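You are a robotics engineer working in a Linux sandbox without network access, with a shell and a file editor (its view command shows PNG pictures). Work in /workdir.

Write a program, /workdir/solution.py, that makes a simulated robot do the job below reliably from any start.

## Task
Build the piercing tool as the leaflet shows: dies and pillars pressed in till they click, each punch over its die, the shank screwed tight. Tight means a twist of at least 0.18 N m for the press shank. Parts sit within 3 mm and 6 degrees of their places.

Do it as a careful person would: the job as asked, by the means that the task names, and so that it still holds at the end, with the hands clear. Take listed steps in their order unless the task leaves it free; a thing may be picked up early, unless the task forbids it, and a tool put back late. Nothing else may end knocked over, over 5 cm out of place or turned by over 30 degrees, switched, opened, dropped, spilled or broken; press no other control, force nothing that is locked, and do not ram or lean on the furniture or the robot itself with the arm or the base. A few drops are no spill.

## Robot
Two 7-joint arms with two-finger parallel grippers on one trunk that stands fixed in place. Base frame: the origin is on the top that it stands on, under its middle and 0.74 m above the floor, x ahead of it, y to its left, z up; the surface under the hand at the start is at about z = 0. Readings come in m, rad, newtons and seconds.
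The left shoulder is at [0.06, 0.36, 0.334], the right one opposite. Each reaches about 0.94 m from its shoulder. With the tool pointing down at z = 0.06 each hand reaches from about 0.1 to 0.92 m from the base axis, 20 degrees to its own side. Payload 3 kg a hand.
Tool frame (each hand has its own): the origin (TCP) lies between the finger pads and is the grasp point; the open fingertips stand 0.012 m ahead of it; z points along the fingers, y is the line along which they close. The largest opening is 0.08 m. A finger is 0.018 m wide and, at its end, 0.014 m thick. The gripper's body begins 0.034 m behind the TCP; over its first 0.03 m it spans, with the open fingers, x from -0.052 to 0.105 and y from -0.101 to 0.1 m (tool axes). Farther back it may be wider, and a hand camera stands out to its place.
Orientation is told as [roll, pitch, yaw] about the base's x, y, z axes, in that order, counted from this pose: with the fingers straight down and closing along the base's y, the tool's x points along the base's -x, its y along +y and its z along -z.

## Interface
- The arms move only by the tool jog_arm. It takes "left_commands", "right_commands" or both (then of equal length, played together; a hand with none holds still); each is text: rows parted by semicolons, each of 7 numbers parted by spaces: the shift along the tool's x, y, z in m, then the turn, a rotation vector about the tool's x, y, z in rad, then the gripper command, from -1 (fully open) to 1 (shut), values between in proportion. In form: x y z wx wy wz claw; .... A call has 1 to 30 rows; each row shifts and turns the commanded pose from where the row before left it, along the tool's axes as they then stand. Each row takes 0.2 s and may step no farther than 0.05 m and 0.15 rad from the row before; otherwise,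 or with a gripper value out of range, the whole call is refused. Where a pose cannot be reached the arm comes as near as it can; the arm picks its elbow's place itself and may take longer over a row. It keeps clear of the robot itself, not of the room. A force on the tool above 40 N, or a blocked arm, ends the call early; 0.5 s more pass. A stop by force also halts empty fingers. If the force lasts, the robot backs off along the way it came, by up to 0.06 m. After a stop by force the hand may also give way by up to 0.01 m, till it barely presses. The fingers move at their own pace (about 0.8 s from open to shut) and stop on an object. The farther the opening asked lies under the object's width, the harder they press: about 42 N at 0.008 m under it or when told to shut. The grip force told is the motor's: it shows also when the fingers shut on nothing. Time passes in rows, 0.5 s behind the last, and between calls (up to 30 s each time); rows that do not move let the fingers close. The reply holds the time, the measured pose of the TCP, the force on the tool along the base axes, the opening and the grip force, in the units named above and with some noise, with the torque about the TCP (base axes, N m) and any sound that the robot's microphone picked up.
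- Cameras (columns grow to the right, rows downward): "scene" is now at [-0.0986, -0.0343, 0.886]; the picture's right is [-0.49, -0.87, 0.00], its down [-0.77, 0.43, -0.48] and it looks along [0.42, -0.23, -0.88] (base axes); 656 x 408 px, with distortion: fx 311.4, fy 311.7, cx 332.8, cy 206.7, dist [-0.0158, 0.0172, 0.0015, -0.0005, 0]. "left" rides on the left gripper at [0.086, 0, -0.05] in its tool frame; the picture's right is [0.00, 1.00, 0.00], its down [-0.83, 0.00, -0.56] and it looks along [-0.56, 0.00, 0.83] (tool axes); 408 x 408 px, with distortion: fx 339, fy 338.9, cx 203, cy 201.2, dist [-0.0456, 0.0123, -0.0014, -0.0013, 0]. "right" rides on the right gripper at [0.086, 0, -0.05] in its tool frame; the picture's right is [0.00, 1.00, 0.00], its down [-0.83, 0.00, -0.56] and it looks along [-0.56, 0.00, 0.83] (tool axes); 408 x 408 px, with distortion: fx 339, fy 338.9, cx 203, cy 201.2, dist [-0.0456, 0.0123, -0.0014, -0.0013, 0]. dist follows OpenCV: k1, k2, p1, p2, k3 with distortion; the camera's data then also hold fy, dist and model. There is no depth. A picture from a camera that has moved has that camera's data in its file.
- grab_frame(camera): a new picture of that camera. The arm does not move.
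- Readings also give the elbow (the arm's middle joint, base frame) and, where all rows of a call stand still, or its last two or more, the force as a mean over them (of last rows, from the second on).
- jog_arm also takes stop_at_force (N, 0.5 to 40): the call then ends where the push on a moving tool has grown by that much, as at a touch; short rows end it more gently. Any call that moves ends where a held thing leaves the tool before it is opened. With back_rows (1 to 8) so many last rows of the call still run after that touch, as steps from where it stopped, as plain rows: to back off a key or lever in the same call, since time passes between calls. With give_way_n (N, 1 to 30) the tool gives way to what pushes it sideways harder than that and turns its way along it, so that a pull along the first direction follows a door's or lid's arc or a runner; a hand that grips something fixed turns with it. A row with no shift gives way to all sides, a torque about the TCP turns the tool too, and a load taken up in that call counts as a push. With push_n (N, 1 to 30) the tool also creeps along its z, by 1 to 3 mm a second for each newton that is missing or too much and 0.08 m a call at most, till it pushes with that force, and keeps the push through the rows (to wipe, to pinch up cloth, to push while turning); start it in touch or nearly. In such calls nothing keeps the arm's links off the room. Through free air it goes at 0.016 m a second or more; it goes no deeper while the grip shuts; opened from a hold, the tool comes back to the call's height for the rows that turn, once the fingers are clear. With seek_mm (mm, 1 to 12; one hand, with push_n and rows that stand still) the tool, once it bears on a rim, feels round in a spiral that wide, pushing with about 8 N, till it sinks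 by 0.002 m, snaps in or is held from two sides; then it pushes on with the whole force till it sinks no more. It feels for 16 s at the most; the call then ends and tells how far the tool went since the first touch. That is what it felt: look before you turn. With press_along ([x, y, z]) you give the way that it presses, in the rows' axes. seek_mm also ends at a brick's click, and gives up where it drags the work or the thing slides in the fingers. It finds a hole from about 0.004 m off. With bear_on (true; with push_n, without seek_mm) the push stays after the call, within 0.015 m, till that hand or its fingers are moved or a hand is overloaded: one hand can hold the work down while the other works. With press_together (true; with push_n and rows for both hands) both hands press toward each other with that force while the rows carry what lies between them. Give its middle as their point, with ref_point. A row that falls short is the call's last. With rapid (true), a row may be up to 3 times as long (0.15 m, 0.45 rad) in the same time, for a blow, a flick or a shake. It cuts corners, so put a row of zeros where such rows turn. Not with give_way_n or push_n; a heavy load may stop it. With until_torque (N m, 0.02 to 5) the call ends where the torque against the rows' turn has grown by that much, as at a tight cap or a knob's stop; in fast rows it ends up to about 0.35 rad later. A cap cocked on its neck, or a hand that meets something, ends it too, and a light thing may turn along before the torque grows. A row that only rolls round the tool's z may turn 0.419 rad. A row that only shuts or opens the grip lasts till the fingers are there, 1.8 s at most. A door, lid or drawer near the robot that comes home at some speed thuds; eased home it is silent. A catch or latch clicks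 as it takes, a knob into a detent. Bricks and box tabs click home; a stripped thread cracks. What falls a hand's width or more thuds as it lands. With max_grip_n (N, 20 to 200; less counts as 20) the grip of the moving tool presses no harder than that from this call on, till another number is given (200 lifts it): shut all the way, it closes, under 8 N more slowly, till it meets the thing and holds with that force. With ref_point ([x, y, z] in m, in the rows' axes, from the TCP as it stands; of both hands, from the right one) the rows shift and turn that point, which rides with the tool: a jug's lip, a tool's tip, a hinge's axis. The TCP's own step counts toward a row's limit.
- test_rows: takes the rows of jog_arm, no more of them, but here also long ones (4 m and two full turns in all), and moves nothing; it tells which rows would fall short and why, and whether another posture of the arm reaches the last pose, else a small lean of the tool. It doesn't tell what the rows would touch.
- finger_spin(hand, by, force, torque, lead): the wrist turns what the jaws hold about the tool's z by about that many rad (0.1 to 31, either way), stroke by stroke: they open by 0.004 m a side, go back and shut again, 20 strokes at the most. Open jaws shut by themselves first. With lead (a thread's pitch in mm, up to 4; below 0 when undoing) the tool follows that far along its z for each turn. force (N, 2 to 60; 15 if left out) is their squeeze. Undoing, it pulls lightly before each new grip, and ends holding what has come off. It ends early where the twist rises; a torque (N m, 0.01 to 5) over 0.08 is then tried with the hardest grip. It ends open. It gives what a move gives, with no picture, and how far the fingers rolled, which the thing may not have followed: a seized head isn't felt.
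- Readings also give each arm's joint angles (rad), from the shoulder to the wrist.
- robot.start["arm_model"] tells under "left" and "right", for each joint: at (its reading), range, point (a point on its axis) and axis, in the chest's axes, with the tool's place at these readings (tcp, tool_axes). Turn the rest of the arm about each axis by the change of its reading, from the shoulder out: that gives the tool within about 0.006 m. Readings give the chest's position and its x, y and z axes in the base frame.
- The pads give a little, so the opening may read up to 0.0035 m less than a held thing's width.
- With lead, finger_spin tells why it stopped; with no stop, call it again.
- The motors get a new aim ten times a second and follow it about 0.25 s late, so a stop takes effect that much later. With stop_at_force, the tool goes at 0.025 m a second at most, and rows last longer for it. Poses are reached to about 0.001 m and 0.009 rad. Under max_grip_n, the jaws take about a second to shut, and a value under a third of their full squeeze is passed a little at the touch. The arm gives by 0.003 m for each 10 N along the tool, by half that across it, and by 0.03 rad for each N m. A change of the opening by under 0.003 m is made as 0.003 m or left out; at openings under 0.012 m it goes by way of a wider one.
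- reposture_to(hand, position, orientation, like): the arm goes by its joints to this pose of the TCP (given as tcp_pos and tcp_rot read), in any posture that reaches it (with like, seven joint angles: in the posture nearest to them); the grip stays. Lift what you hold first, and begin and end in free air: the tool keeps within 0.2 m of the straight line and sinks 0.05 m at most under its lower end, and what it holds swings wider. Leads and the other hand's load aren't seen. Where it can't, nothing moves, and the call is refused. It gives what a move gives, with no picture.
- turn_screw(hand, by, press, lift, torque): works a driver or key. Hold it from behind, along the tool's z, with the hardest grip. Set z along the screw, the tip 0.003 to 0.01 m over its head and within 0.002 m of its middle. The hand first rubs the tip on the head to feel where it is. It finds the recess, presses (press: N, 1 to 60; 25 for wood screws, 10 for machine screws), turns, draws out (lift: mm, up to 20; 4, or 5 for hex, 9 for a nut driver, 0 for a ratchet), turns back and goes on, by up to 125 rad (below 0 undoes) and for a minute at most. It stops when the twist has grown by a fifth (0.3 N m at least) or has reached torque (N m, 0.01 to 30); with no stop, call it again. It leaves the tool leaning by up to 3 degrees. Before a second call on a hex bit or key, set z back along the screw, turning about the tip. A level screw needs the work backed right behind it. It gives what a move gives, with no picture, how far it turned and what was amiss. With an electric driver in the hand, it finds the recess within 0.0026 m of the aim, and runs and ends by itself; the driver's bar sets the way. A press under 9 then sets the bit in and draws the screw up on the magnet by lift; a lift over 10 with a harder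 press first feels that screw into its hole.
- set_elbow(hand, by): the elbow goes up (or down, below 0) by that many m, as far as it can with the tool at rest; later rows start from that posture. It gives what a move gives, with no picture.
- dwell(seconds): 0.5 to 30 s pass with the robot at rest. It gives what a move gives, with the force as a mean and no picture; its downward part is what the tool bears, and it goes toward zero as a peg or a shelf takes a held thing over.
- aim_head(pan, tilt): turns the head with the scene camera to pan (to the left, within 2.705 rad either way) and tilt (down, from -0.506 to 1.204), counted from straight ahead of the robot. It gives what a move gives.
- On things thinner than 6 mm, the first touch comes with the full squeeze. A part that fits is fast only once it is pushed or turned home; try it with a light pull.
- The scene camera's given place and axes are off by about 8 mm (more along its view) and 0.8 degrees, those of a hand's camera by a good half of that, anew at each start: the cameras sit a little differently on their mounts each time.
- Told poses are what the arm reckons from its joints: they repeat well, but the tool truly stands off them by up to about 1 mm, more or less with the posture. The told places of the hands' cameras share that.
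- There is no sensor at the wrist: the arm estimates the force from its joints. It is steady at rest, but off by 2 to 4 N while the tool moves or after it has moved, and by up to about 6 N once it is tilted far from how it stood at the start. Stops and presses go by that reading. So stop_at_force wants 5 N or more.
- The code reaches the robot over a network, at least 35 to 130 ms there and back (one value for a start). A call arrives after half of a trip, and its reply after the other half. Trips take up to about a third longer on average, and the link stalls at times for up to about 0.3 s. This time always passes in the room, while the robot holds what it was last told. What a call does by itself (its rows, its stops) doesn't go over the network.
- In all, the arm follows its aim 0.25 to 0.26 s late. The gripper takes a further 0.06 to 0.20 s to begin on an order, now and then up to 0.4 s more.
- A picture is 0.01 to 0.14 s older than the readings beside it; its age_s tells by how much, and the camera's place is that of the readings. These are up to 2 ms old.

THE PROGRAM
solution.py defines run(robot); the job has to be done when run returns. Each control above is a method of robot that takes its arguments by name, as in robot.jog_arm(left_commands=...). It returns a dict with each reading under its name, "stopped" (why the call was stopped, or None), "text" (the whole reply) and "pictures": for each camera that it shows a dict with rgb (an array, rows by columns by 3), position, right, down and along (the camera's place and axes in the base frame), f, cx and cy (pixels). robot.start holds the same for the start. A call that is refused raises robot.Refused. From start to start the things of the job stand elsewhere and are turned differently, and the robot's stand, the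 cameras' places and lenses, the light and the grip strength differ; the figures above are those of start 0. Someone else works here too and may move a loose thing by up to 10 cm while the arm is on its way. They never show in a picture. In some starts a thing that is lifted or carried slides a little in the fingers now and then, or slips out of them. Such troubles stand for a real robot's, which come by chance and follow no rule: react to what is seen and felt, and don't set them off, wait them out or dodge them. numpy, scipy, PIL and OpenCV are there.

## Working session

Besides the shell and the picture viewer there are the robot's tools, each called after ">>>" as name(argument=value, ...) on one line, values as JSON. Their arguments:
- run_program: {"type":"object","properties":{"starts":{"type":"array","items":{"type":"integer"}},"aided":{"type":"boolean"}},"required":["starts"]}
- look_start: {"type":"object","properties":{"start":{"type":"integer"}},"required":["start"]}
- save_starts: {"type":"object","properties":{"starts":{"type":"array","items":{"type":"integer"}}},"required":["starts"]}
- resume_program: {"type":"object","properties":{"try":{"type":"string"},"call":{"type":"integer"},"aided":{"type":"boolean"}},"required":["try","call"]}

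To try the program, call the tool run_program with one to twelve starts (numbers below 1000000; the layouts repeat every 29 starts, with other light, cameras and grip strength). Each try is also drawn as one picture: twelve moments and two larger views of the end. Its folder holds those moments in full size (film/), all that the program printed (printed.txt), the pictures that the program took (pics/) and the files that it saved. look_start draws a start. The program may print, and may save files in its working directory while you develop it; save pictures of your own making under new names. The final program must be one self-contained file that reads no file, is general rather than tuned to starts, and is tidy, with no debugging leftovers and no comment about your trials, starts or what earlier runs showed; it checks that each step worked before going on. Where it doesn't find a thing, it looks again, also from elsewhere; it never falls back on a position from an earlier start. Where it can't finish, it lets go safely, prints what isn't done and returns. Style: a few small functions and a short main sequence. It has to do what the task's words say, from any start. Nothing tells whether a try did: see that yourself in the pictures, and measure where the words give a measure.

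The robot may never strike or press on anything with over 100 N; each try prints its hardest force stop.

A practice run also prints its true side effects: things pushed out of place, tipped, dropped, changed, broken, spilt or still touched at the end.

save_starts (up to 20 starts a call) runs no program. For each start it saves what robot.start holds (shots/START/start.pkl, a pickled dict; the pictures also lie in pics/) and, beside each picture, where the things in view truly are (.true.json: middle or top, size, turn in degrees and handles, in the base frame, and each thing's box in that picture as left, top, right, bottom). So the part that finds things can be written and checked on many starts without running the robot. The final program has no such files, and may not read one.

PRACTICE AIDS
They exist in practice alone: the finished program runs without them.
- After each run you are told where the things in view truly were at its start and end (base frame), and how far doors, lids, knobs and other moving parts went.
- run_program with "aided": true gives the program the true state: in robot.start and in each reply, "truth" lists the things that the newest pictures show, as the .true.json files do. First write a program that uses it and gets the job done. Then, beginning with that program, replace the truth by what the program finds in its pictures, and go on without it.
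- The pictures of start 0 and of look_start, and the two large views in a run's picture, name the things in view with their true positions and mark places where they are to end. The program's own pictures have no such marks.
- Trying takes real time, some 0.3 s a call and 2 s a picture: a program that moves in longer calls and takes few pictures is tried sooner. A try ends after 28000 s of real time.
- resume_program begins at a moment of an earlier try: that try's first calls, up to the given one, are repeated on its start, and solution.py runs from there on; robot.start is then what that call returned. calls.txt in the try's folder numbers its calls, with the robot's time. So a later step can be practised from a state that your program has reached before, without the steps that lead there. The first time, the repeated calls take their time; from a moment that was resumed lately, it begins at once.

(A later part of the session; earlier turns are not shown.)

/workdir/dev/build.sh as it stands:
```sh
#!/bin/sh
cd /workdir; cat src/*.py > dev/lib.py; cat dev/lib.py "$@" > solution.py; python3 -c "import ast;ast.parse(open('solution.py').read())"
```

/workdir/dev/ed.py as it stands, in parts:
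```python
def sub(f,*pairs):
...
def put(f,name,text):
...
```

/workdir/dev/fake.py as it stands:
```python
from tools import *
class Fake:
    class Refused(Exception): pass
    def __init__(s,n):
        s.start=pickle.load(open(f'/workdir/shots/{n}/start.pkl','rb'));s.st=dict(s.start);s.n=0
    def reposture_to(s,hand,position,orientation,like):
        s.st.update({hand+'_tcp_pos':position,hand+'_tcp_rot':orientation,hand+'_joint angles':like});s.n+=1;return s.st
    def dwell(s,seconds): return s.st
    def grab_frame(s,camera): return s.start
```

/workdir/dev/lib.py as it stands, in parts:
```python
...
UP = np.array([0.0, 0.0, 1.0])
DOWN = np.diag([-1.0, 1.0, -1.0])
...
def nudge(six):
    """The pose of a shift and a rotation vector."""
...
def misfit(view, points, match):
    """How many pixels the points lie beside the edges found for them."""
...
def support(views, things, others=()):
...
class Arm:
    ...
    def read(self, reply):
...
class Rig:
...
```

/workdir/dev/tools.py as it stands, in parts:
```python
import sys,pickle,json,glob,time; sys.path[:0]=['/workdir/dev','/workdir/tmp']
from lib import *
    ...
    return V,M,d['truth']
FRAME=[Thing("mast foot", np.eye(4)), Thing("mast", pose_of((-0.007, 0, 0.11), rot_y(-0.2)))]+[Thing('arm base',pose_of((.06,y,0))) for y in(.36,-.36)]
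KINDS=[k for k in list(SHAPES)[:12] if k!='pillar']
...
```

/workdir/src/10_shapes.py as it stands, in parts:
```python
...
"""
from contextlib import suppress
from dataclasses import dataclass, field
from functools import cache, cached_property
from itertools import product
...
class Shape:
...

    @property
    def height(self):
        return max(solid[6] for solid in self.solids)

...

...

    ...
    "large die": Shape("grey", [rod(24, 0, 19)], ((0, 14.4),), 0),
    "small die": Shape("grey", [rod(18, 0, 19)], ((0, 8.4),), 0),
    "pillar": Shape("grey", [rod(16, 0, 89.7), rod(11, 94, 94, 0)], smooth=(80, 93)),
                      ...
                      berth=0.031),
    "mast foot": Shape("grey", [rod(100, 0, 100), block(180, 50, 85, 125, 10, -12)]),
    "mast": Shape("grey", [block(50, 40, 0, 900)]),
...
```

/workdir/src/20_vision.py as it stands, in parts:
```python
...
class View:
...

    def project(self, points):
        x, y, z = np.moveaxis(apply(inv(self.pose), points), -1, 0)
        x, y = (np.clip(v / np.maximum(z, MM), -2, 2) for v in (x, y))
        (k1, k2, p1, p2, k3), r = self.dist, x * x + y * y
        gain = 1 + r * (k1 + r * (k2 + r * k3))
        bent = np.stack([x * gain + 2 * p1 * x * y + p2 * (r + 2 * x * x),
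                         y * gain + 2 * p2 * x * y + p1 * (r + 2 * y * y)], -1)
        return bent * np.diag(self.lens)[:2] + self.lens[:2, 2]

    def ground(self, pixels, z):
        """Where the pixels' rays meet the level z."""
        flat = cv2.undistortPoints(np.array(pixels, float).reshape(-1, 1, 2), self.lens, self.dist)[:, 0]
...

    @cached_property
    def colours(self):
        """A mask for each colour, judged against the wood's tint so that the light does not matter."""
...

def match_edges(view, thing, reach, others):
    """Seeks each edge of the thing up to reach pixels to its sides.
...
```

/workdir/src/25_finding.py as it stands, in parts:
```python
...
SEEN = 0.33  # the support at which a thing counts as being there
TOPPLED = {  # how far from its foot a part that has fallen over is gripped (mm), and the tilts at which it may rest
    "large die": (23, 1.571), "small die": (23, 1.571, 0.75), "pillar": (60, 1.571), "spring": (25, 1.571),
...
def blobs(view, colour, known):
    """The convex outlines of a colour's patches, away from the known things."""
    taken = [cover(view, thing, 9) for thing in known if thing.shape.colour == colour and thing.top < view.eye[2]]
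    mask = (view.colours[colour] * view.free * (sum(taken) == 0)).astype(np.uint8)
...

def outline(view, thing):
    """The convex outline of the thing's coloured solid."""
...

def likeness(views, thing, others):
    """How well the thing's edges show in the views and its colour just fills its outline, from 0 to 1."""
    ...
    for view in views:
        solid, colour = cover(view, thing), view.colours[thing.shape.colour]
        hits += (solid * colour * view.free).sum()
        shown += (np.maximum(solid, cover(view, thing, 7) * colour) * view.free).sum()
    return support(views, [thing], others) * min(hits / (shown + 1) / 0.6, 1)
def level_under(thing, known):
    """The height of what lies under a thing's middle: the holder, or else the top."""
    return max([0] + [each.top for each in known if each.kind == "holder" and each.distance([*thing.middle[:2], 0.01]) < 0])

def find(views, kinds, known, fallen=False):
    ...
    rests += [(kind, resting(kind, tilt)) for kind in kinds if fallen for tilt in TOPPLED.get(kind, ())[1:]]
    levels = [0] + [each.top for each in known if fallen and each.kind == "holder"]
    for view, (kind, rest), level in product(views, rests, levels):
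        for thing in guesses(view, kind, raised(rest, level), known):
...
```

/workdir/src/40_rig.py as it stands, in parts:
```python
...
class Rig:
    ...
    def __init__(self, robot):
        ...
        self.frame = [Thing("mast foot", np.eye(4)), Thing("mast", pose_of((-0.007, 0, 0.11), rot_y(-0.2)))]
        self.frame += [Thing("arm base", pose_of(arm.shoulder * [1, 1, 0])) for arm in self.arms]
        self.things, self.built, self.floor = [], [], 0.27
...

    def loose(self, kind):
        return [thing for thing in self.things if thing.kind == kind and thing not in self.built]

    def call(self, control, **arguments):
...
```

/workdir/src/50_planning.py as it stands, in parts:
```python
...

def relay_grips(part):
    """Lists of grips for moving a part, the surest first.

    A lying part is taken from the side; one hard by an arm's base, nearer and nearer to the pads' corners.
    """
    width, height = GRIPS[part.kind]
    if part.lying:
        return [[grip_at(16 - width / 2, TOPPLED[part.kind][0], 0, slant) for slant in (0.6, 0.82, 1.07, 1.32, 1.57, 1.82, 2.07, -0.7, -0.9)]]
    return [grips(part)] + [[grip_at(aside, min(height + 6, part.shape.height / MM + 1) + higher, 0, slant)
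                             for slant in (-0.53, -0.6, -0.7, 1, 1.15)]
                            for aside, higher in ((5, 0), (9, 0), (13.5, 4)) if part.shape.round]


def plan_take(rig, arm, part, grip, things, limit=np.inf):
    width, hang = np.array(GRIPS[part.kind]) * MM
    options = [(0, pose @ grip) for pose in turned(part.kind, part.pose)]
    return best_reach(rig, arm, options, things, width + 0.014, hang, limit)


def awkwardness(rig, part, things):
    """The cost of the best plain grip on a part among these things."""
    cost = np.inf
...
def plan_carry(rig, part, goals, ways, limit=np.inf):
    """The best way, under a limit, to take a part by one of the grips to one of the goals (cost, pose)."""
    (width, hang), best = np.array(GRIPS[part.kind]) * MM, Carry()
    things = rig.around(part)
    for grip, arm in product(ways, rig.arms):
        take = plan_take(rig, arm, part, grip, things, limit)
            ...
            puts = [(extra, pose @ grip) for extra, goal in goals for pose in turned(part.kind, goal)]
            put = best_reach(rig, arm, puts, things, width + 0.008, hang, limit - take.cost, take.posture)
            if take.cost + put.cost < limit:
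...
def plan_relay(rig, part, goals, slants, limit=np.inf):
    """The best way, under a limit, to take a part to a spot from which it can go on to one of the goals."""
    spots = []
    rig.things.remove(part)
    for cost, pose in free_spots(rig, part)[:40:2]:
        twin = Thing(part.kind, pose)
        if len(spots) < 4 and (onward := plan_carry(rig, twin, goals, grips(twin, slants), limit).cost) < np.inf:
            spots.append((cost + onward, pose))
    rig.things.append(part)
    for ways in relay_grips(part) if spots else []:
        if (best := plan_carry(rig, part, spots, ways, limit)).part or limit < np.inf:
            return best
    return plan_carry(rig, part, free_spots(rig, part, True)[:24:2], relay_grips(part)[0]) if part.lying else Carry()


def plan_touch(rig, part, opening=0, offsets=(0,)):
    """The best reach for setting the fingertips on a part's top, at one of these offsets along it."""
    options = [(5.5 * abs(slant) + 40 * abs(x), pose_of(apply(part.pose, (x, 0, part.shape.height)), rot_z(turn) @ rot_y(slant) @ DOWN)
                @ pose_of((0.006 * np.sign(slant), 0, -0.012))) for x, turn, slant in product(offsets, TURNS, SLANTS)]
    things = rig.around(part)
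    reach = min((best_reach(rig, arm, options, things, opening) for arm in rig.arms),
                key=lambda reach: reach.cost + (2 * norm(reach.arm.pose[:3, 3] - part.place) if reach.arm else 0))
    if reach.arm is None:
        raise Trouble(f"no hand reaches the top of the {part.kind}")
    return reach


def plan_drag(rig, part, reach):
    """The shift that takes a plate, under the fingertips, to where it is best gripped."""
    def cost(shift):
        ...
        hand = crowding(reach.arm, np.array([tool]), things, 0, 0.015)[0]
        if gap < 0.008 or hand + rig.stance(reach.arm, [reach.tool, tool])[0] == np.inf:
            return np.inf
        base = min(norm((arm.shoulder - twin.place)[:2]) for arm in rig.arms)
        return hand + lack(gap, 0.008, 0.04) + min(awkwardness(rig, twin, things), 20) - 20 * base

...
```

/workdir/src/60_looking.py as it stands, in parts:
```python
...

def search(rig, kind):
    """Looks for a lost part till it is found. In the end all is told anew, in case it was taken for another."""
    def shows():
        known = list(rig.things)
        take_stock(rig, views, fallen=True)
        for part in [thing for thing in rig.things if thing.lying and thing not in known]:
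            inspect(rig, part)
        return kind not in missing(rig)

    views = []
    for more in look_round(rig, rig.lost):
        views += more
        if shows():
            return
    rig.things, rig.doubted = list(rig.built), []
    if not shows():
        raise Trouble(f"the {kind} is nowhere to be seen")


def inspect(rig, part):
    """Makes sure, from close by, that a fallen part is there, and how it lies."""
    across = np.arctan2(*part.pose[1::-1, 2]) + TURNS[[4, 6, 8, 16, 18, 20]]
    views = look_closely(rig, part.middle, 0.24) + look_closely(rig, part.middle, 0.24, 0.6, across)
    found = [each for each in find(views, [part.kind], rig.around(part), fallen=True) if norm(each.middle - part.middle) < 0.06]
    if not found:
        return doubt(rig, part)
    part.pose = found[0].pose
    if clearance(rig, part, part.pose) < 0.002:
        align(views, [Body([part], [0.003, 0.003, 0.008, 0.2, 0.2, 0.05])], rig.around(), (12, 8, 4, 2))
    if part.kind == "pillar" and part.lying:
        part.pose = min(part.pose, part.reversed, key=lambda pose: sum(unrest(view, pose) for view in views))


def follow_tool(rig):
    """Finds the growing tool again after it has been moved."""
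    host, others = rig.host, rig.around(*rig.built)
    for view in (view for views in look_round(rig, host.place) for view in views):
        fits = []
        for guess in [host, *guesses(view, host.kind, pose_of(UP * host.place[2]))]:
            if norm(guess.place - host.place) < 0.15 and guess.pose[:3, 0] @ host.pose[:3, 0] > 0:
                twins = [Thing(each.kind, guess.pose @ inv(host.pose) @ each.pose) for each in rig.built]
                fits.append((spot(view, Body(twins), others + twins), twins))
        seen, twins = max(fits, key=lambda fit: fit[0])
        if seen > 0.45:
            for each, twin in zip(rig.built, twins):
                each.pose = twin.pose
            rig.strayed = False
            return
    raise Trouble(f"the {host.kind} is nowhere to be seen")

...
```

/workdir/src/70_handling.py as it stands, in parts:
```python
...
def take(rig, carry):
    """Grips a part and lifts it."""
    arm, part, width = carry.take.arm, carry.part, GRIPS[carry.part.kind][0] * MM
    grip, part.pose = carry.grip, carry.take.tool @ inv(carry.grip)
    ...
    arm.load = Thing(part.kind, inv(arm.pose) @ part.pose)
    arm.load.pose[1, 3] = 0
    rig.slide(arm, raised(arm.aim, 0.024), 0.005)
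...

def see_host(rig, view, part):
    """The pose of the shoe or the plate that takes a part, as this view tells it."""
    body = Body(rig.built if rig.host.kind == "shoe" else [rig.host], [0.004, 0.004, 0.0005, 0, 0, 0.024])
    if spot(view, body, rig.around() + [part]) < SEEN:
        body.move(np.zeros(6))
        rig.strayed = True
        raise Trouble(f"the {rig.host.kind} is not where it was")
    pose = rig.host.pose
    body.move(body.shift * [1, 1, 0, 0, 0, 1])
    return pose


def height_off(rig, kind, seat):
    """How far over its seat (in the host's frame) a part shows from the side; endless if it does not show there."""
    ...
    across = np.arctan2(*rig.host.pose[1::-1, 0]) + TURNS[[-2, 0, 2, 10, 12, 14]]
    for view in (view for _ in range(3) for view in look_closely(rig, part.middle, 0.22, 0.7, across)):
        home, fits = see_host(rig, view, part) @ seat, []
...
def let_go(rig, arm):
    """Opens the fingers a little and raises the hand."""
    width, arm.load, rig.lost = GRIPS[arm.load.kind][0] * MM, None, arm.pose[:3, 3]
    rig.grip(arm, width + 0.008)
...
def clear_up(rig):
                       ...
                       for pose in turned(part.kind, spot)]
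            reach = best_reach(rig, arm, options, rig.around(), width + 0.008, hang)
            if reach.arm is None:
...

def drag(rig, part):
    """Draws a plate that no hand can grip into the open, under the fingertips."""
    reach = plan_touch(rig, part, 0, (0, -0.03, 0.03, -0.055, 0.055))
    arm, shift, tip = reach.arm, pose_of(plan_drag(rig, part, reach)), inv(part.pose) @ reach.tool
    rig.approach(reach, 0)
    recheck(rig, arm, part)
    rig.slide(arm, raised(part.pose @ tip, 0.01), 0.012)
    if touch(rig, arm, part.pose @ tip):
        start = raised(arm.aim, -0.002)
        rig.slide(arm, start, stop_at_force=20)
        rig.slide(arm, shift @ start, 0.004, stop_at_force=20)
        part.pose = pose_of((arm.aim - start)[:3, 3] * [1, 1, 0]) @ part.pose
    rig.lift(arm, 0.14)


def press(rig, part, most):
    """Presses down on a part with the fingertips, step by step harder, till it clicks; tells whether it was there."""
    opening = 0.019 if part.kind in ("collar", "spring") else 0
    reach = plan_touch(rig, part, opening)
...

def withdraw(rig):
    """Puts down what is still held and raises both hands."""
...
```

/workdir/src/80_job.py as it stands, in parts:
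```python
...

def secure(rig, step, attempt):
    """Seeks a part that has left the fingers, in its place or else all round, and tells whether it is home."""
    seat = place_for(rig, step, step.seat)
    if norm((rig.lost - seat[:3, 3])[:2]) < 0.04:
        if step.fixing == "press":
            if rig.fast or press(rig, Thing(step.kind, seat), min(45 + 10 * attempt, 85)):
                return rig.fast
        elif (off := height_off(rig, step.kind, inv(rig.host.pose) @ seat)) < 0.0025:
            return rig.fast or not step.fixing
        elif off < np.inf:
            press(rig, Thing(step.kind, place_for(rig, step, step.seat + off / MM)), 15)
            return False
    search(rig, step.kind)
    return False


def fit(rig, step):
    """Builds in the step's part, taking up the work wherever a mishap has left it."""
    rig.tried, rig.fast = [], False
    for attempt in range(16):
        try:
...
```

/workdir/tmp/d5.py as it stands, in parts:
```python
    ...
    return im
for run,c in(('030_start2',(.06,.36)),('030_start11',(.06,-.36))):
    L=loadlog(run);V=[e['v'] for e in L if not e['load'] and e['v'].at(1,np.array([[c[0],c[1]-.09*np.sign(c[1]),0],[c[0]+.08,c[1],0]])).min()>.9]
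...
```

```bash
cd /workdir/dev && python3 - <<'E'
from ed import *
sub('10_shapes.py','''    "mast foot":''','''    "flange": Shape("grey", [block(180, 192, 0, 18, 20, -65)]),
    "mast foot":''')
sub('40_rig.py','''[Thing("arm base", pose_of(arm.shoulder * [1, 1, 0])) for arm in self.arms]''','''[Thing(kind, pose_of(arm.shoulder * [1, 1, 0])) for arm in self.arms for kind in ("arm base", "flange")]''')
put('20_vision.py','    project','''
    def project(self, points):
        local = apply(inv(self.pose), points)
        straight = local[..., :2] / np.maximum(local[..., 2:], 0.01)
        x, y = np.moveaxis(straight.clip(-1.2, 1.2), -1, 0)
        (k1, k2, p1, p2, k3), r = self.dist, x * x + y * y
        gain = r * (k1 + r * (k2 + r * k3))
        bend = np.stack([x * gain + 2 * p1 * x * y + p2 * (r + 2 * x * x),
                         y * gain + 2 * p2 * x * y + p1 * (r + 2 * y * y)], -1)
        return (straight + bend) * np.diag(self.lens)[:2] + self.lens[:2, 2]
''')
put('25_finding.py','outline','''
def outline(view, thing, solids=1):
    """The convex outline of the thing's coloured solid, or of more of them, as far as it is ahead of the camera."""
    points = apply(thing.pose, hull_points(thing.kind, solids))
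    pixels = view.project(points[apply(inv(view.pose), points)[:, 2] > 0.01])
    return cv2.convexHull(pixels.astype(np.float32)) if len(pixels) else np.full((1, 1, 2), -99, np.float32)
''')
put('25_finding.py','cover','''
def cover(view, outline, spread=1):
    """The mask of what lies within an outline, drawn with a pen so many pixels wide."""
    mask = cv2.fillConvexPoly(np.zeros(view.image.shape[:2], np.uint8), outline.round().astype(np.int32), 1)
    return cv2.dilate(mask, np.ones((spread, spread)))
''')
sub('25_finding.py','''    taken = [cover(view, thing, 9) for thing in known if thing.shape.colour == colour and thing.top < view.eye[2]]''',
'''    taken = [cover(view, outline(view, thing, 3), 7) for thing in known if thing.shape.colour == colour]''',
'''        solid, colour = cover(view, thing), view.colours[thing.shape.colour]
        hits += (solid * colour * view.free).sum()
        shown += (np.maximum(solid, cover(view, thing, 7) * colour) * view.free).sum()''',
'''        patch, colour = outline(view, thing), view.colours[thing.shape.colour] * view.free
        hits += (cover(view, patch) * colour).sum()
        shown += np.maximum(cover(view, patch) * view.free, cover(view, patch, 7) * colour).sum()''',
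'''def outline(view''','''@cache
def hull_points(kind, solids):
    return np.vstack([rim(solid, z)[0] for solid in SHAPES[kind].solids[:solids]
                      for z in np.linspace(*solid[5:], 2 + int((solid[6] - solid[5]) / 0.05))])


def outline(view''')
sub('20_vision.py','''    @property
    def free(self):''','''    @cached_property
    def free(self):''')

# grips by the ends
put('50_planning.py','relay_grips','''
def relay_grips(part):
    """Lists of grips for moving a part that stands; one hard by an arm's base goes ever nearer the pads' corners."""
    height = min(GRIPS[part.kind][1] + 6, part.shape.height / MM + 1)
    return [grips(part)] + [[grip_at(aside, height + higher, 0, slant) for slant in (-0.53, -0.6, -0.7, 1, 1.15)]
                            for aside, higher in ((5, 0), (9, 0), (13.5, 4)) if part.shape.round]


def lying_grips(part):
    """Lists of grips for a part that has fallen over: as it is to stand, near an end, and by both ends."""
    back, length = 16 - GRIPS[part.kind][0] / 2, part.shape.height / MM
    slants = (0.6, 0.82, 1.07, 1.32, 1.57, 1.82, 2.07, -0.7, -0.9)
    ways = [[grip_at(back, height, 0, slant) for slant in slants]
            for height in [TOPPLED[part.kind][0]] + [15, 80] * (part.kind == "pillar")]
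    return ways + [[grip_at(back, length / 2, 0, np.pi / 2) @ pose_of(axes=rot_z(turn)) for turn in TURNS[6::12]]]


def span(part, grip):
    """The width between the pads in a grip."""
    return part.shape.height if abs(grip[2, 1]) > 0.7 else GRIPS[part.kind][0] * MM
''')
put('50_planning.py','plan_take','''
def plan_take(rig, arm, part, grip, things, limit=np.inf):
    options, opening = [(0, pose @ grip) for pose in turned(part.kind, part.pose)], span(part, grip) + 0.014
    return best_reach(rig, arm, options, things, opening, GRIPS[part.kind][1] * MM, limit) if opening < 0.08 else Reach()
''')
sub('50_planning.py','''    (width, hang), best = np.array(GRIPS[part.kind]) * MM, Carry()
    things = rig.around(part)
''','''    best, hang, things = Carry(), GRIPS[part.kind][1] * MM, rig.around(part)
''','things, width + 0.008, hang, limit - take.cost','things, span(part, grip) + 0.008, hang, limit - take.cost',
'''    for ways in relay_grips(part) if spots else []:
        if (best := plan_carry(rig, part, spots, ways, limit)).part or limit < np.inf:
            return best
    return plan_carry(rig, part, free_spots(rig, part, True)[:24:2], relay_grips(part)[0]) if part.lying else Carry()
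''','''    if part.lying:
        places = free_spots(rig, part, True)[:24:2]
        choices = [(spots, lying_grips(part)[0])] + [(places, ways) for ways in lying_grips(part)]
    else:
        choices = [(spots, ways) for ways in relay_grips(part)]
    for places, ways in choices:
        if places and ((best := plan_carry(rig, part, places, ways, limit)).part or limit < np.inf):
            return best
    return Carry()
''')
sub('70_handling.py','''    arm, part, width = carry.take.arm, carry.part, GRIPS[carry.part.kind][0] * MM''','''    arm, part, width = carry.take.arm, carry.part, span(carry.part, carry.grip)''',
'''    arm.load.pose[1, 3] = 0''','''    arm.load.pose[1, 3] -= arm.load.middle[1]''',
'''    width, arm.load, rig.lost = GRIPS[arm.load.kind][0] * MM, None, arm.pose[:3, 3]''','''    width, arm.load, rig.lost = span(arm.load, inv(arm.load.pose)), None, arm.pose[:3, 3]''',
'''            width, hang = np.array(GRIPS[part.kind]) * MM
            lying''','''            lying''','''rig.around(), width + 0.008, hang)''','''rig.around(), arm.opening + 0.009, GRIPS[part.kind][1] * MM)''')
sub('/workdir/dev/tools.py',"+[Thing('arm base',pose_of((.06,y,0))) for y in(.36,-.36)]","+[Thing(k,pose_of((.06,y,0))) for y in(.36,-.36) for k in('arm base','flange')]")
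E
cd /workdir; sh dev/build.sh dev/trace.py; cat > tmp/d6.py <<'E'
import sys;sys.path.insert(0,'/workdir/dev')
from tools import *
FL=FRAME[3::2];print([t.kind for t in FL])
L=loadlog('030_start2')
for ids in([47],[48,49],[51,52]):
    e=L[ids[0]];known=e['F']+FL+[t for t in e['T'] if t.kind!='small die'];V=[L[i]['v'] for i in ids];t0=time.time()
    F=find(V,['small die'],known,True);print(ids,[((t.middle*1e3).round().tolist(),round(likeness(V,t,known),2),t.pose[:3,2].round(2)) for t in F],'%.1fs'%(time.time()-t0))
    if ids[0]==48: die=F[0]
for i in range(23,46):
    e=L[i];known=e['F']+FL+[t for t in e['T'] if t.kind!='small die'];F=find([e['v']],['small die'],known,True)
    if F: print(i,[((t.middle*1e3).round().tolist(),round(likeness([e['v']],t,known),2)) for t in F])
def rep(c): print(c.cost, c.part and (c.take.arm.name,c.take.cost,'y.z',c.grip[2,1].round(1),'tilt',np.arccos(-c.take.tool[2,2]).round(2),c.goal[:3,3],c.goal[2,2].round(1)))
rig=loadstate('030_start2','T210');rig.frame+=FL;rig.things=[t for t in rig.things if t.kind!='small die']+[die];t0=time.time();rep(plan_step(rig,STEPS[1],[die])[0]);print(time.time()-t0)
rig=loadstate('030_start11','T426');rig.frame+=FL;t0=time.time();print(rig.loose('spring')[0].pose);rep(plan_step(rig,STEPS[8],rig.loose('spring'))[0]);print(time.time()-t0)
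E
python3 tmp/d6.py
```

```text
['flange', 'flange']
[47] [([431.0, 21.0, 9.0], np.float64(0.84), array([ 0.76, -0.66, -0.  ]))] 1.2s
[48, 49] [([428.0, 24.0, 9.0], np.float64(0.56), array([ 0.78, -0.63, -0.  ]))] 2.0s
[51, 52] [([428.0, 24.0, 9.0], np.float64(0.55), array([ 0.65,  0.76, -0.  ]))] 1.4s
23 [([200.0, 491.0, 10.0], np.float64(0.37))]
24 [([305.0, 721.0, 9.0], np.float64(0.49))]
25 [([519.0, 177.0, 10.0], np.float64(0.78))]
26 [([518.0, 177.0, 10.0], np.float64(0.67))]
33 [([427.0, 25.0, 9.0], np.float64(0.66))]
36 [([429.0, 19.0, 9.0], np.float64(0.62))]
39 [([429.0, 21.0, 9.0], np.float64(0.66))]
40 [([429.0, 25.0, 9.0], np.float64(0.76))]
43 [([428.0, 23.0, 9.0], np.float64(0.59))]
44 [([424.0, 26.0, 10.0], np.float64(0.5))]
45 [([428.0, 24.0, 9.0], np.float64(0.61))]
13.44985864424444 ('right', np.float64(3.675714136847798), 'y.z', np.float64(0.0), 'tilt', np.float64(0.5), array([ 0.16, -0.  ,  0.  ]), np.float64(1.0))
7.471154689788818
[[-0.0002 -0.6098  0.7926  0.0881]
 [-0.0001  0.7926  0.6098 -0.2365]
 [-1.      0.     -0.0002  0.013 ]
 [ 0.      0.      0.      1.    ]]
inf None
19.84850811958313
```

```bash
cd /workdir/dev; cat > ../tmp/sv.py <<'E'
import sys;sys.path.insert(0,'/workdir/dev')
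from plan_all import *
HOW=[(.22,.7),(.28,.7),(.28,.95),(.22,1.0),(.34,.8),(.26,.5)]
for s in [s if s not in(4,18) else s+29 for s in range(29)]:
    rig=world(s);out=[]
    for x,z in((-52,26),(52,26),(0,37),(-52,56),(52,56),(-16,65),(16,65)):
        place=apply(rig.host.pose,(x*MM,0,z*MM));across=np.arctan2(*rig.host.pose[1::-1,0])+TURNS[[-2,0,2,10,12,14]];o=''
        for d,tilt in HOW:
            n=0
            for arm in rig.arms:
                back=nudge([0,0,0,-tilt,0,0])@pose_of(-UP*d)@inv(arm.camera)
                n+=sum(rig.stance(arm,[pose_of(place,rot_z(t)@DOWN)@back])[0]<np.inf for t in across)
            o+='%x'%n
        out.append(o)
    if min(int(o[0],16) for o in out)<4: print(s,*out,flush=True)
arm=rig.arms[0]
for d,tilt in HOW:
    T=pose_of((0,0,.026),DOWN)@nudge([0,0,0,-tilt,0,0])@pose_of(-UP*d)@inv(arm.camera);print(d,tilt,'tcp',(T[:3,3]*1e3).round(),'z',T[:3,2].round(2),'eye',((T@arm.camera)[:3,3]*1e3).round())
E
python3 ../tmp/sv.py
```

```text
3 234342 aa7878 755556 234342 8a787a 555552 875656
33 87776c 534340 844656 67676c 334330 655657 544555
11 833433 633434 633433 533434 333436 333436 333436
13 755653 366663 366653 555563 366663 565653 366663
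20 c8898c 535664 967876 b8899c 345572 97888c 767676
25 746766 003240 034451 566666 023340 145453 024451
28 966763 124340 545450 766764 034350 356552 245450
0.22 0.7 tcp [  0. -51. 152.] z [-0.    0.1  -0.99] eye [  -0. -142.  194.]
0.28 0.7 tcp [  0. -90. 198.] z [-0.    0.1  -0.99] eye [  -0. -180.  240.]
0.28 0.95 tcp [   0. -129.  171.] z [-0.    0.35 -0.94] eye [  -0. -228.  189.]
0.22 1.0 tcp [  0. -86. 132.] z [-0.    0.39 -0.92] eye [  -0. -185.  145.]
0.34 0.8 tcp [   0. -149.  230.] z [-0.    0.2  -0.98] eye [  -0. -244.  263.]
0.26 0.5 tcp [  0. -44. 195.] z [-0.  -0.1 -1. ] eye [  -0. -125.  254.]
```

```bash
cd /workdir; cat > tmp/when.py <<'E'
import re,sys,glob,numpy as np
for f in sorted(sum([glob.glob(f'/workdir/runs/{p}*/trace.txt') for p in sys.argv[1:]],[])):
    L=open(f).read().split('\n');C=[l for l in open(f.replace('trace','calls'))]
    for i,l in enumerate(L):
        m=re.match(r'!! #(\d+) the (.*) slipped out',l)
        if m:
            j=i
            while not L[j].startswith('  take'): j-=1
            R=[re.search(r'#(\d+) (\w+) \w t(\d+) \[([^\]]*)\]',x).groups()+('foot' in x,) for x in L[j:i] if re.search(r'#\d+ \w+ \w t',x)]
            k=[r[4] for r in R].index(True) if any(r[4] for r in R) else len(R);t0=int(R[k-1][2])
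            nxt=[re.search(r't(\d+)',x).group(1) for x in L[i:i+8] if re.search(r'#\d+ \w+ \w t',x)]
            print(f.split('/')[3],m.group(2),re.search(r'slant \S+',L[j]).group(0),'held calls:',[(r[1],int(r[2])-t0) for r in R[k:]],'| next',int(nxt[0])-t0 if nxt else '')
E
python3 tmp/when.py 018 019 020 024 029 030; grep -n "" runs/030_start2/calls.txt | sed -n 136,142p | cut -c1-220;  python3 tmp/slips.py 029_start3 029_start12 029_start2 030_start6 030_start2 030_start11 030_start25
```

```text
020_start11 large die slant 0.25 held calls: [('jog', 2), ('jog', 5)] | next 6
020_start25 small die slant -0.50 held calls: [('jog', 2), ('jog', 3)] | next 5
020_start28 collar slant -0.25 held calls: [('jog', 2), ('jog', 5), ('rep', 6), ('jog', 7), ('jog', 8)] | next 10
020_start28 shank slant 0.00 held calls: [('jog', 2), ('jog', 3)] | next 5
024_start5 spring slant 0.00 held calls: [('jog', 2)] | next 4
024_start5 small punch slant 0.50 held calls: [('jog', 1), ('jog', 3)] | next 8
029_start2 stripper slant 0.00 held calls: [('jog', 2), ('jog', 4), ('rep', 7)] | next 10
030_start11 collar slant -0.25 held calls: [('jog', 2), ('jog', 4)] | next 9
030_start11 spring slant 1.00 held calls: [('jog', 2)] | next 5
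030_start2 small die slant -0.50 held calls: [('jog', 2), ('jog', 4), ('rep', 7), ('rep', 9)] | next 13
136:136 241.7 s jog_arm
137:137 244.0 s jog_arm
138:138 247.0 s reposture_to
139:139 249.4 s reposture_to
140:140 250.6 s reposture_to
141:141 252.6 s reposture_to
142:142 253.6 s dwell
029_start3 . 42:small die [-1.3  0.8  0.5] t1 46:pillar [-1.5  0.5 -1.2] t0 . . . 63:stripper [ 0.  -0.1 -4. ] t1 67:spring [ 0.1  0.4 -2.5] t0 68:spring [ 1.7 -0.9  1.7] t3 . . . . .
029_start12 20:shank [-0.1 -0.5 -2.8] t16 . . . . . . . . . . . . . .
029_start2 . . 27:small die [ 0.1  0.4 -2. ] t1 . . . . 50:collar [ 2.  -2.7  1.3] t5
030_start6 . . . . . . . . . . . . .
030_start2 . .
030_start11 . . 34:pillar [-0.7 -1.7 -0.5] t0 . . 43:collar [0.6 1.  0.6] t4 53:collar [ 0.6  0.  -0.3] t180 57:stripper [ 0.8 -0.3 -3.7] t1 62:spring [-0.   0.  -2.5] t2 63:spring [ 0.2 -0.7  2.5] t1
030_start25 . . . 41:pillar [-1.6 -0.1 -1.6] t2 . . . .
```

```bash
cd /workdir/dev && python3 - <<'E'
from ed import *
sub('10_shapes.py','from contextlib import suppress\n','from contextlib import suppress\nfrom copy import copy\n')
sub('40_rig.py','''    def loose(self, kind):
        return [thing for thing in self.things if thing.kind == kind and thing not in self.built]
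''','''    def loose(self, *kinds):
        return [thing for thing in self.things if thing.kind in kinds and thing not in self.built]

    def without(self, *left_out):
        """A likeness of the rig, to plan with, in which these things are gone."""
        bare = copy(self)
        bare.things = [thing for thing in self.things if thing not in left_out]
        return bare
''')
sub('50_planning.py','''    spots = []
    rig.things.remove(part)
    for cost, pose in free_spots(rig, part)[:40:2]:
        twin = Thing(part.kind, pose)
        if len(spots) < 4 and (onward := plan_carry(rig, twin, goals, grips(twin, slants), limit).cost) < np.inf:
            spots.append((cost + onward, pose))
    rig.things.append(part)
''','''    spots, bare = [], rig.without(part)
    for cost, pose in free_spots(rig, part)[:40:2]:
        twin = Thing(part.kind, pose)
        if len(spots) < 4 and (onward := plan_carry(bare, twin, goals, grips(twin, slants), limit).cost) < np.inf:
            spots.append((cost + onward, pose))
''')
put('50_planning.py','plan_touch','''
def plan_touch(rig, part, opening=0, offsets=(0,)):
    """The best reach for setting the fingertips on a part's top, at one of these offsets from its middle."""
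    along = part.pose[:3, 2 * part.lying] * [1, 1, 0]
    options = [(5.5 * abs(slant) + 40 * abs(offset),
                pose_of([*part.middle[:2], part.top] + along * offset, rot_z(turn) @ rot_y(slant) @ DOWN)
                @ pose_of((0.006 * np.sign(slant), 0, -0.012))) for offset, turn, slant in product(offsets, TURNS, SLANTS)]
    reach = min((best_reach(rig, arm, options, rig.around(part), opening) for arm in rig.arms),
                key=lambda reach: reach.cost + (2 * norm(reach.arm.pose[:3, 3] - part.place) if reach.arm else 0))
    if reach.arm is None:
        raise Trouble(f"no hand reaches the top of the {part.kind}")
    return reach
''')
sub('50_planning.py','''    """The shift that takes a plate, under the fingertips, to where it is best gripped."""''','''    """The shift that takes a part, under the fingertips, to where it is best gripped."""''',
'''        if gap < 0.008 or hand''','''        if gap < min(0.008, clearance(rig, part, part.pose) + 0.002) or hand''','lack(gap, 0.008, 0.04)','lack(gap, -0.01, 0.04)')
put('70_handling.py','drag','''
def drag(rig, part):
    """Draws a part that no hand can grip into the open, under the fingertips."""
    half = max(part.shape.height / 2 * part.lying, part.shape.solids[0][1])
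    reach = plan_touch(rig, part, 0, np.linspace(-1, 1, 5) * max(half - 0.012, 0))
    arm, shift, tip = reach.arm, pose_of(plan_drag(rig, part, reach)), inv(part.pose) @ reach.tool
    rig.approach(reach, 0)
    recheck(rig, arm, part)
    rig.slide(arm, raised(part.pose @ tip, 0.01), 0.012)
    if touch(rig, arm, part.pose @ tip):
        start = raised(arm.aim, -0.002)
        rig.slide(arm, start, stop_at_force=20)
        rig.slide(arm, shift @ start, 0.004, stop_at_force=20)
    rig.things.remove(part)
    rig.lost = (part.place + arm.pose[:3, 3]) / 2
    rig.lift(arm, 0.14)
    search(rig, part.kind)
''')
put('70_handling.py','see_host','''
def see_host(rig, view, part):
    """The pose of the shoe or the plate that takes a part, as this view tells it if it shows enough of it."""
    things, others = rig.built if rig.host.kind == "shoe" else [rig.host], rig.around() + [part]
    body = Body(things, [0.004, 0.004, 0.0005, 0, 0, 0.024])
    if in_view(view, things, others) and spot(view, body, others) < SEEN:
        body.move(np.zeros(6))
        rig.strayed = True
        raise Trouble(f"the {rig.host.kind} is not where it was")
    pose = rig.host.pose
    body.move(body.shift * [1, 1, 0, 0, 0, 1])
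    return pose
''')
sub('20_vision.py','''def match_edges(''','''def in_view(view, things, others):
    return sum(len(shown_edges(view, thing, others)[0]) for thing in things) > 50


def match_edges(''')
sub('70_handling.py','''    for view in (view for _ in range(3) for view in look_closely(rig, part.middle, 0.22, 0.7, across)):''',
'''    ways = (0.22, 0.7), (0.28, 0.7), (0.28, 0.95), (0.22, 0.7)
    for view in (view for way in ways for view in look_closely(rig, part.middle, *way, across)):''')
sub('70_handling.py','''def withdraw(rig):''','''def screw_again(rig, shank):
    """Takes hold of the shank where it stands on its stud, and screws it on."""
    reach = min(plan_take(rig, arm, shank, grips(shank, [0])[0], rig.around()) for arm in rig.arms)
    if reach.arm is None:
        raise Trouble("no hand reaches the shank")
    rig.approach(reach, 0.039)
    if rig.slide(reach.arm, reach.tool, 0.005, stop_at_force=10):
        screw_tight(rig, reach.arm)
    rig.grip(reach.arm, 0.039)
    rig.lift(reach.arm, 0.17)


def withdraw(rig):''')
put('80_job.py','bring','''
def plan_clearing(rig, step, part):
    """The carry that takes away the nearest of the loose parts that keep the hands from a part."""
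    near = [each for each in rig.loose(*GRIPS) if each is not part and each.distance(part.middle) < each.top + 0.04]
    if near and plan_step(rig.without(*near), step, [part], early=True)[0].part:
        for each in sorted(near, key=lambda each: each.distance(part.middle)):
            own = next(own for own in STEPS if own.kind == each.kind)
            if (carry := plan_step(rig, own, [each], early=True)[0]).part:
                return carry
    return Carry()


def bring(rig, step, parts, early=False):
    """Lowers one of the parts into the step's place or, if it is early or no hand can, makes a move towards that."""
    carry, final = plan_step(rig, step, parts, early)
    if carry.part is None:
        carry, final = plan_clearing(rig, step, parts[0]), False
    if carry.part is None:
        return drag(rig, parts[0])
    arm, within = carry.take.arm, inv(rig.host.pose) @ carry.goal
    if not arm.tuned:
        tune_camera(rig, arm)
    take(rig, carry)
    if not final:
        return set_down(rig, carry.put)
    rig.approach(carry.put, 0)
    insert(rig, arm, within, step.mouth * MM - carry.goal[2, 3])
    if step.fixing == "screw":
        screw_tight(rig, arm)
    let_go(rig, arm)
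''')
put('80_job.py','secure','''
def secure(rig, step, attempt):
    """Seeks a part that has left the fingers, in its place or else all round, and tells whether it is home."""
    seat = place_for(rig, step, step.seat)
    if norm((rig.lost - seat[:3, 3])[:2]) < 0.04:
        if step.fixing == "press":
            if rig.fast or press(rig, Thing(step.kind, seat), min(45 + 10 * attempt, 85)):
                return rig.fast
        elif (off := height_off(rig, step.kind, inv(rig.host.pose) @ seat)) < np.inf:
            if off < 0.0025 and (rig.fast or not step.fixing):
                return True
            part = Thing(step.kind, raised(seat, off))
            screw_again(rig, part) if step.fixing else press(rig, part, 15)
            return False
    search(rig, step.kind)
    return False
''')
sub('80_job.py','range(16)','range(20)')
sub('25_finding.py','''    """The height of what lies under a thing's middle: the holder, or else the top."""
    return max([0] + [each.top for each in known if each.kind == "holder" and each.distance([*thing.middle[:2], 0.01]) < 0])''',
'''    """The height of what lies under a thing's middle: a plate, or else the top."""
    return max([0] + [each.top for each in known if each.kind in SHELVES
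                      and each.distance([*thing.middle[:2], each.middle[2]]) < 0])''',
'''each.kind == "holder"]
    for view, (kind''','''each.kind in SHELVES]
    for view, (kind''','''TOPPLED = {''','''SHELVES = ("holder", "shoe", "stripper")  # what a part may come to lie on
TOPPLED = {''')
put('60_looking.py','inspect','''
def inspect(rig, part):
    """Makes sure, from close by, that a fallen part is there, how it lies, and what has become of its neighbours."""
    across = np.arctan2(*part.pose[1::-1, 2]) + TURNS[[4, 6, 8, 16, 18, 20]]
    views = look_closely(rig, part.middle, 0.24) + look_closely(rig, part.middle, 0.26, 0.6, across)
    others = rig.around(part)
    near = [each for each in find(views, [part.kind], others, fallen=True) if norm(each.middle - part.middle) < 0.06]
    twins = [twin for each in near[:1] + [part] for twin in tumbled(each)]
    for twin in twins if views else []:
        seek(views[0], Body([twin], [0.005, 0.005, 0, 0, 0, 0.2]), others)
        align(views, [Body([twin])], others, (5, 3))
    best = max(twins, key=lambda twin: likeness(views, twin, others))
    if likeness(views, best, others) < SEEN + 0.07:
        return doubt(rig, part)
    part.pose = best.pose
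    if clearance(rig, part, part.pose) < 0.002:
        align(views, [Body([part], [0.003, 0.003, 0.008, 0.2, 0.2, 0.05])], rig.around(), (12, 8, 4, 2))
    if part.kind == "pillar" and part.lying:
        part.pose = min(part.pose, part.reversed, key=lambda pose: sum(unrest(view, pose) for view in views))
    review(rig, views)


def review(rig, views):
    """Brings the loose parts that the views show up to date, and forgets those that have gone."""
    for part in rig.loose(*GRIPS):
        if showing := [view for view in views if in_view(view, [part], rig.around())]:
            twin = Thing(part.kind, part.pose)
            if max(spot(view, Body([twin]), rig.around(part)) for view in showing) < SEEN:
                rig.things.remove(part)
''')
sub('25_finding.py','''def likeness(''','''def tumbled(thing):
    """The thing as it is and, as a short one looks much alike whichever way it lies, in the other ways."""
    level = apply(thing.pose, rims(thing.kind)[:, :3])[:, 2].min()
    rests = [np.eye(4)] + [pose_of(axes=rot_z(turn)) @ resting(thing.kind, tilt)
                           for tilt in TOPPLED[thing.kind][1:] for turn in TURNS[::3]]
    return [copy(thing)] + [Thing(thing.kind, pose_of([*thing.middle[:2], level]) @ rest)
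                            for rest in rests if thing.shape.height < 0.03]


def likeness(''')
put('60_looking.py','search','''
def search(rig, kind):
    """Looks for a lost part till it is found. In the end all is told anew, in case it was taken for another."""
    def shows():
        known = list(rig.things)
        take_stock(rig, views, fallen=True)
        for part in [thing for thing in rig.things if thing.lying and thing not in known]:
            views.extend(inspect(rig, part))
        return kind not in missing(rig)

    views = []
    for more in look_round(rig, rig.lost):
        views += more
        if shows():
            return
    rig.things, rig.doubted = list(rig.built), []
    if not shows():
        raise Trouble(f"the {kind} is nowhere to be seen")
''')
E
grep -n "def inspect" -A22 /workdir/src/60_looking.py | head -5
```

```text
108:def inspect(rig, part):
109-    """Makes sure, from close by, that a fallen part is there, how it lies, and what has become of its neighbours."""
110-    across = np.arctan2(*part.pose[1::-1, 2]) + TURNS[[4, 6, 8, 16, 18, 20]]
111-    views = look_closely(rig, part.middle, 0.24) + look_closely(rig, part.middle, 0.26, 0.6, across)
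112-    others = rig.around(part)
```

```bash
cd /workdir/dev && python3 - <<'E'
from ed import *
put('60_looking.py','review','''
def review(rig, views):
    """Forgets the parts round the place of a mishap that the views no longer show where they stood."""
    for part in rig.loose(*set(GRIPS) - {"pillar"}):
        if norm((part.place - rig.lost)[:2]) < 0.15:
            seen = [spot(view, Body([copy(part)], [0.003, 0.003, 0, 0, 0, 0.03]), rig.around(part))
                    for view in views if in_view(view, [part], rig.around())]
            if max(seen, default=1) < SEEN:
                rig.things.remove(part)
''')
put('60_looking.py','search','''
def search(rig, kind):
    """Looks till a lost part, and what it has upset, is found. At last all is told anew, in case of a mix-up."""
    def add_finds():
        known = list(rig.things)
        take_stock(rig, views, fallen=True)
        for part in [thing for thing in rig.things if thing.lying and thing not in known]:
            inspect(rig, part)

    views = []
    for more in look_round(rig, rig.lost):
        if not views:
            review(rig, more)
        views += more
        add_finds()
        if not missing(rig):
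            return
    if kind in missing(rig):
        rig.things, rig.doubted = list(rig.built), []
        add_finds()
    if kind in missing(rig):
        raise Trouble(f"the {kind} is nowhere to be seen")
''')
sub('60_looking.py','''is there, how it lies, and what has become of its neighbours."""''','''is there, and how it lies."""''','''    review(rig, views)
''','')
E
cd /workdir; sh dev/build.sh dev/trace.py; cat > tmp/d7.py <<'E'
import sys;sys.path.insert(0,'/workdir/dev')
from tools import *
FL=FRAME[3::2]
def insp(run,ids,kind,first):
    L=loadlog(run);e=L[ids[0]];rig=Rig.__new__(Rig);rig.frame=e['F']+FL;rig.things=e['T'];rig.doubted=[];rig.built=[]
    part=[t for t in e['T'] if t.kind==kind and t.lying][0];Q=[[L[i]['v']] for i in ids];lib.look_closely=lambda *a:Q.pop(0);t0=time.time();p0=part.middle
    inspect(rig,part);tr=[t for t in e['truth'] if N.get(t['name'])==kind];tr=min(tr,key=lambda t:norm(np.array(t['centre'])-part.middle)) if tr else None
    print(run,ids,kind,'kept' if part in rig.things else 'DOUBT',(p0*1e3).round(),(part.middle*1e3).round(1),'hd %.0f'%np.degrees(np.arctan2(*part.pose[1::-1,2])),'tilt %.0f'%np.degrees(np.arccos(part.pose[2,2])),'lk %.2f'%likeness([L[i]['v'] for i in ids],part,rig.around(part)),'| true',tr and (tr['centre'],tr['yaw'],tr['tilt']),'%.0fs'%(time.time()-t0),flush=True)
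import re
for run in sys.argv[1:]:
    L=pickle.load(open(f'runs/{run}/log.pkl','rb'));calls=[int(m.group(1)) for m in re.finditer(r'>> inspect #(\d+)',open(f'runs/{run}/trace.txt').read())]
    for c,nx in list(zip(calls,calls[1:]+[9999]))[:9]:
        ids=[i for i,e in enumerate(L) if c<e['call']<=nx][:2]
        if len(ids)==2 and all(L[i]['tool'][2,3]<.22 for i in ids):
            K=[k for k,p in L[ids[0]]['things'] if abs(p[2,2])<.9]
            if K: insp(run,ids,K[-1],0)
E
python3 tmp/d7.py 030_start2 030_start11 024_start5 023_start3 023_start10
```

```text
030_start2 [43, 44] small die kept [427.  24.   9.] [427.5  23.3   8.6] hd 42 tilt 91 lk 0.54 | true ([0.426, 0.025, 0.009], 140.0, 90) 6s
030_start2 [45, 46] small die kept [427.  24.   9.] [427.5  23.5   8.2] hd -125 tilt 85 lk 0.55 | true ([0.426, 0.025, 0.009], 140.0, 90) 9s
030_start2 [48, 49] small die kept [428.  24.   9.] [429.4  24.1  16.2] hd 143 tilt 78 lk 0.47 | true ([0.426, 0.025, 0.009], 140.0, 90) 9s
030_start2 [51, 52] small die kept [428.  24.   9.] [428.3  24.6   6.4] hd 49 tilt 88 lk 0.65 | true ([0.426, 0.025, 0.009], 140.0, 90) 6s
030_start2 [55, 56] small die kept [428.  24.   9.] [430.3  22.1  12.3] hd 140 tilt 89 lk 0.71 | true ([0.426, 0.025, 0.009], 140.0, 90) 7s
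030_start11 [68, 69] spring kept [ 100. -228.   13.] [  99.1 -228.    13. ] hd 38 tilt 90 lk 0.80 | true ([0.099, -0.228, 0.013], -52.0, 90) 2s
024_start5 [80, 81] small punch kept [524. 553.   6.] [523.1 553.6   6.4] hd -116 tilt 86 lk 0.66 | true ([0.523, 0.554, 0.006], 152.0, 86) 2s
023_start3 [36, 37] small die kept [398. 443.   9.] [398.5 444.2   9. ] hd -141 tilt 90 lk 0.70 | true ([0.399, 0.444, 0.009], 131.0, 90) 5s
023_start3 [84, 85] pillar DOUBT [564. 199.   8.] [564.3 198.6   8. ] hd 145 tilt 90 lk 0.17 | true ([0.507, 0.358, 0.032], 141.0, 90) 0s
023_start3 [113, 114] pillar DOUBT [500. 173.   8.] [500. 173.   8.] hd -125 tilt 90 lk 0.24 | true ([0.507, 0.358, 0.032], 141.0, 90) 0s
023_start3 [165, 166] pillar DOUBT [485. 153.   8.] [485.2 153.3   8. ] hd -124 tilt 90 lk 0.17 | true ([0.507, 0.358, 0.032], 141.0, 90) 0s
023_start3 [205, 206] pillar DOUBT [474. 140.   8.] [473.8 140.3   8. ] hd 54 tilt 90 lk 0.16 | true ([0.507, 0.358, 0.032], 141.0, 90) 0s
023_start3 [211, 212] pillar DOUBT [474. 140.   8.] [473.8 140.3   8. ] hd 54 tilt 90 lk 0.16 | true ([0.507, 0.358, 0.032], 141.0, 90) 0s
023_start3 [213, 214] pillar DOUBT [474. 140.   8.] [473.8 140.3   8. ] hd 54 tilt 90 lk 0.14 | true ([0.507, 0.358, 0.032], 141.0, 90) 1s
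023_start10 [21, 22] large die kept [226.  22.  12.] [226.4  21.9  12. ] hd 48 tilt 90 lk 0.68 | true ([0.226, 0.022, 0.012], -43.0, 90) 2s
023_start10 [40, 41] small die kept [84. 68.  9.] [84.1 67.6  9. ] hd -104 tilt 90 lk 0.64 | true ([0.084, 0.067, 0.009], -14.0, 90) 5s
023_start10 [71, 72] pillar DOUBT [178. 377.   8.] [178.1 376.6   8. ] hd 179 tilt 90 lk 0.00 | true ([0.197, 0.374, 0.008], 89.0, 90) 0s
```

```bash
cd /workdir; cat > tmp/d8.py <<'E'
import sys;sys.path.insert(0,'/workdir/dev')
from tools import *
FL=FRAME[3::2];L=loadlog('030_start2');ims=[];c=np.array([.4265,.0245,.009])
for ids in([48,49],[55,56],[43,44]):
    e=L[ids[0]];others=e['F']+FL+[t for t in e['T'] if t.kind!='small die'];V=[L[i]['v'] for i in ids];row=[[],[]]
    for k,hd in enumerate((50,140)):
        t=Thing('small die',pose_of(c*[1,1,0],rot_z(np.radians(hd)))@resting('small die',1.571));s0=support(V,[t],others)
        align(V,[Body([t])],others,(5,3));print(ids,hd,'%.2f'%s0,[round(support([v],[t],others),2) for v in V],[len(shown_edges(v,t,others)[0]) for v in V],round(likeness(V,t,others),2),(t.middle*1e3).round(1),np.degrees(np.arctan2(*t.pose[1::-1,2])).round())
        for v in V:
            im=cv2.resize(np.clip(v.rgb.astype(float)*1.8,0,255).astype(np.uint8),None,fx=5,fy=5,interpolation=cv2.INTER_CUBIC);m=match_edges(v,t,3,others)
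            if m:
                err=misfit(v,apply(t.pose,m[0]),m);w=m[3]*np.exp(-(err/1.4)**2)
                for u,x in zip(v.project(apply(t.pose,m[0])),w): cv2.circle(im,tuple(((u+.5)*5).astype(int)),2,(int(255*(1-x)),int(255*x),0),-1)
            ims.append(crop(v,im,c,130,5))
save('tmp/o.png',ims,4)
print(e['F'][-2].pose,[t for t in e['truth'] if 'leaflet' in t['name']])
E
python3 tmp/d8.py
```

```text
[48, 49] 50 0.52 [np.float64(0.46), np.float64(0.62)] [92, 141] 0.56 [427.3  24.5   9. ] 51.0
[48, 49] 140 0.43 [np.float64(0.55), np.float64(0.59)] [92, 125] 0.57 [427.8  24.3   9. ] 141.0
[55, 56] 50 0.53 [np.float64(0.53), np.float64(0.67)] [92, 142] 0.61 [427.3  23.6   9. ] 46.0
[55, 56] 140 0.42 [np.float64(0.55), np.float64(0.49)] [92, 88] 0.52 [427.7  24.3   9. ] 139.0
[43, 44] 50 0.52 [np.float64(0.46), np.float64(0.56)] [92, 142] 0.52 [426.9  24.    9. ] 48.0
[43, 44] 140 0.35 [np.float64(0.58), np.float64(0.38)] [92, 143] 0.46 [427.9  23.9   9. ] 142.0
[[-0.6428  0.3745 -0.6683  0.503 ]
 [-0.766  -0.3142  0.5608 -0.012 ]
 [ 0.      0.8724  0.4889  0.133 ]
 [ 0.      0.      0.      1.    ]] [{'name': 'piercing tool leaflet', 'centre': [0.521, -0.027, 0.133], 'size': [0.42, 0.193, 0.265], 'yaw': -130.0, 'tilt': 0, 'foot_top_z': [0.0, 0.265]}]
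```

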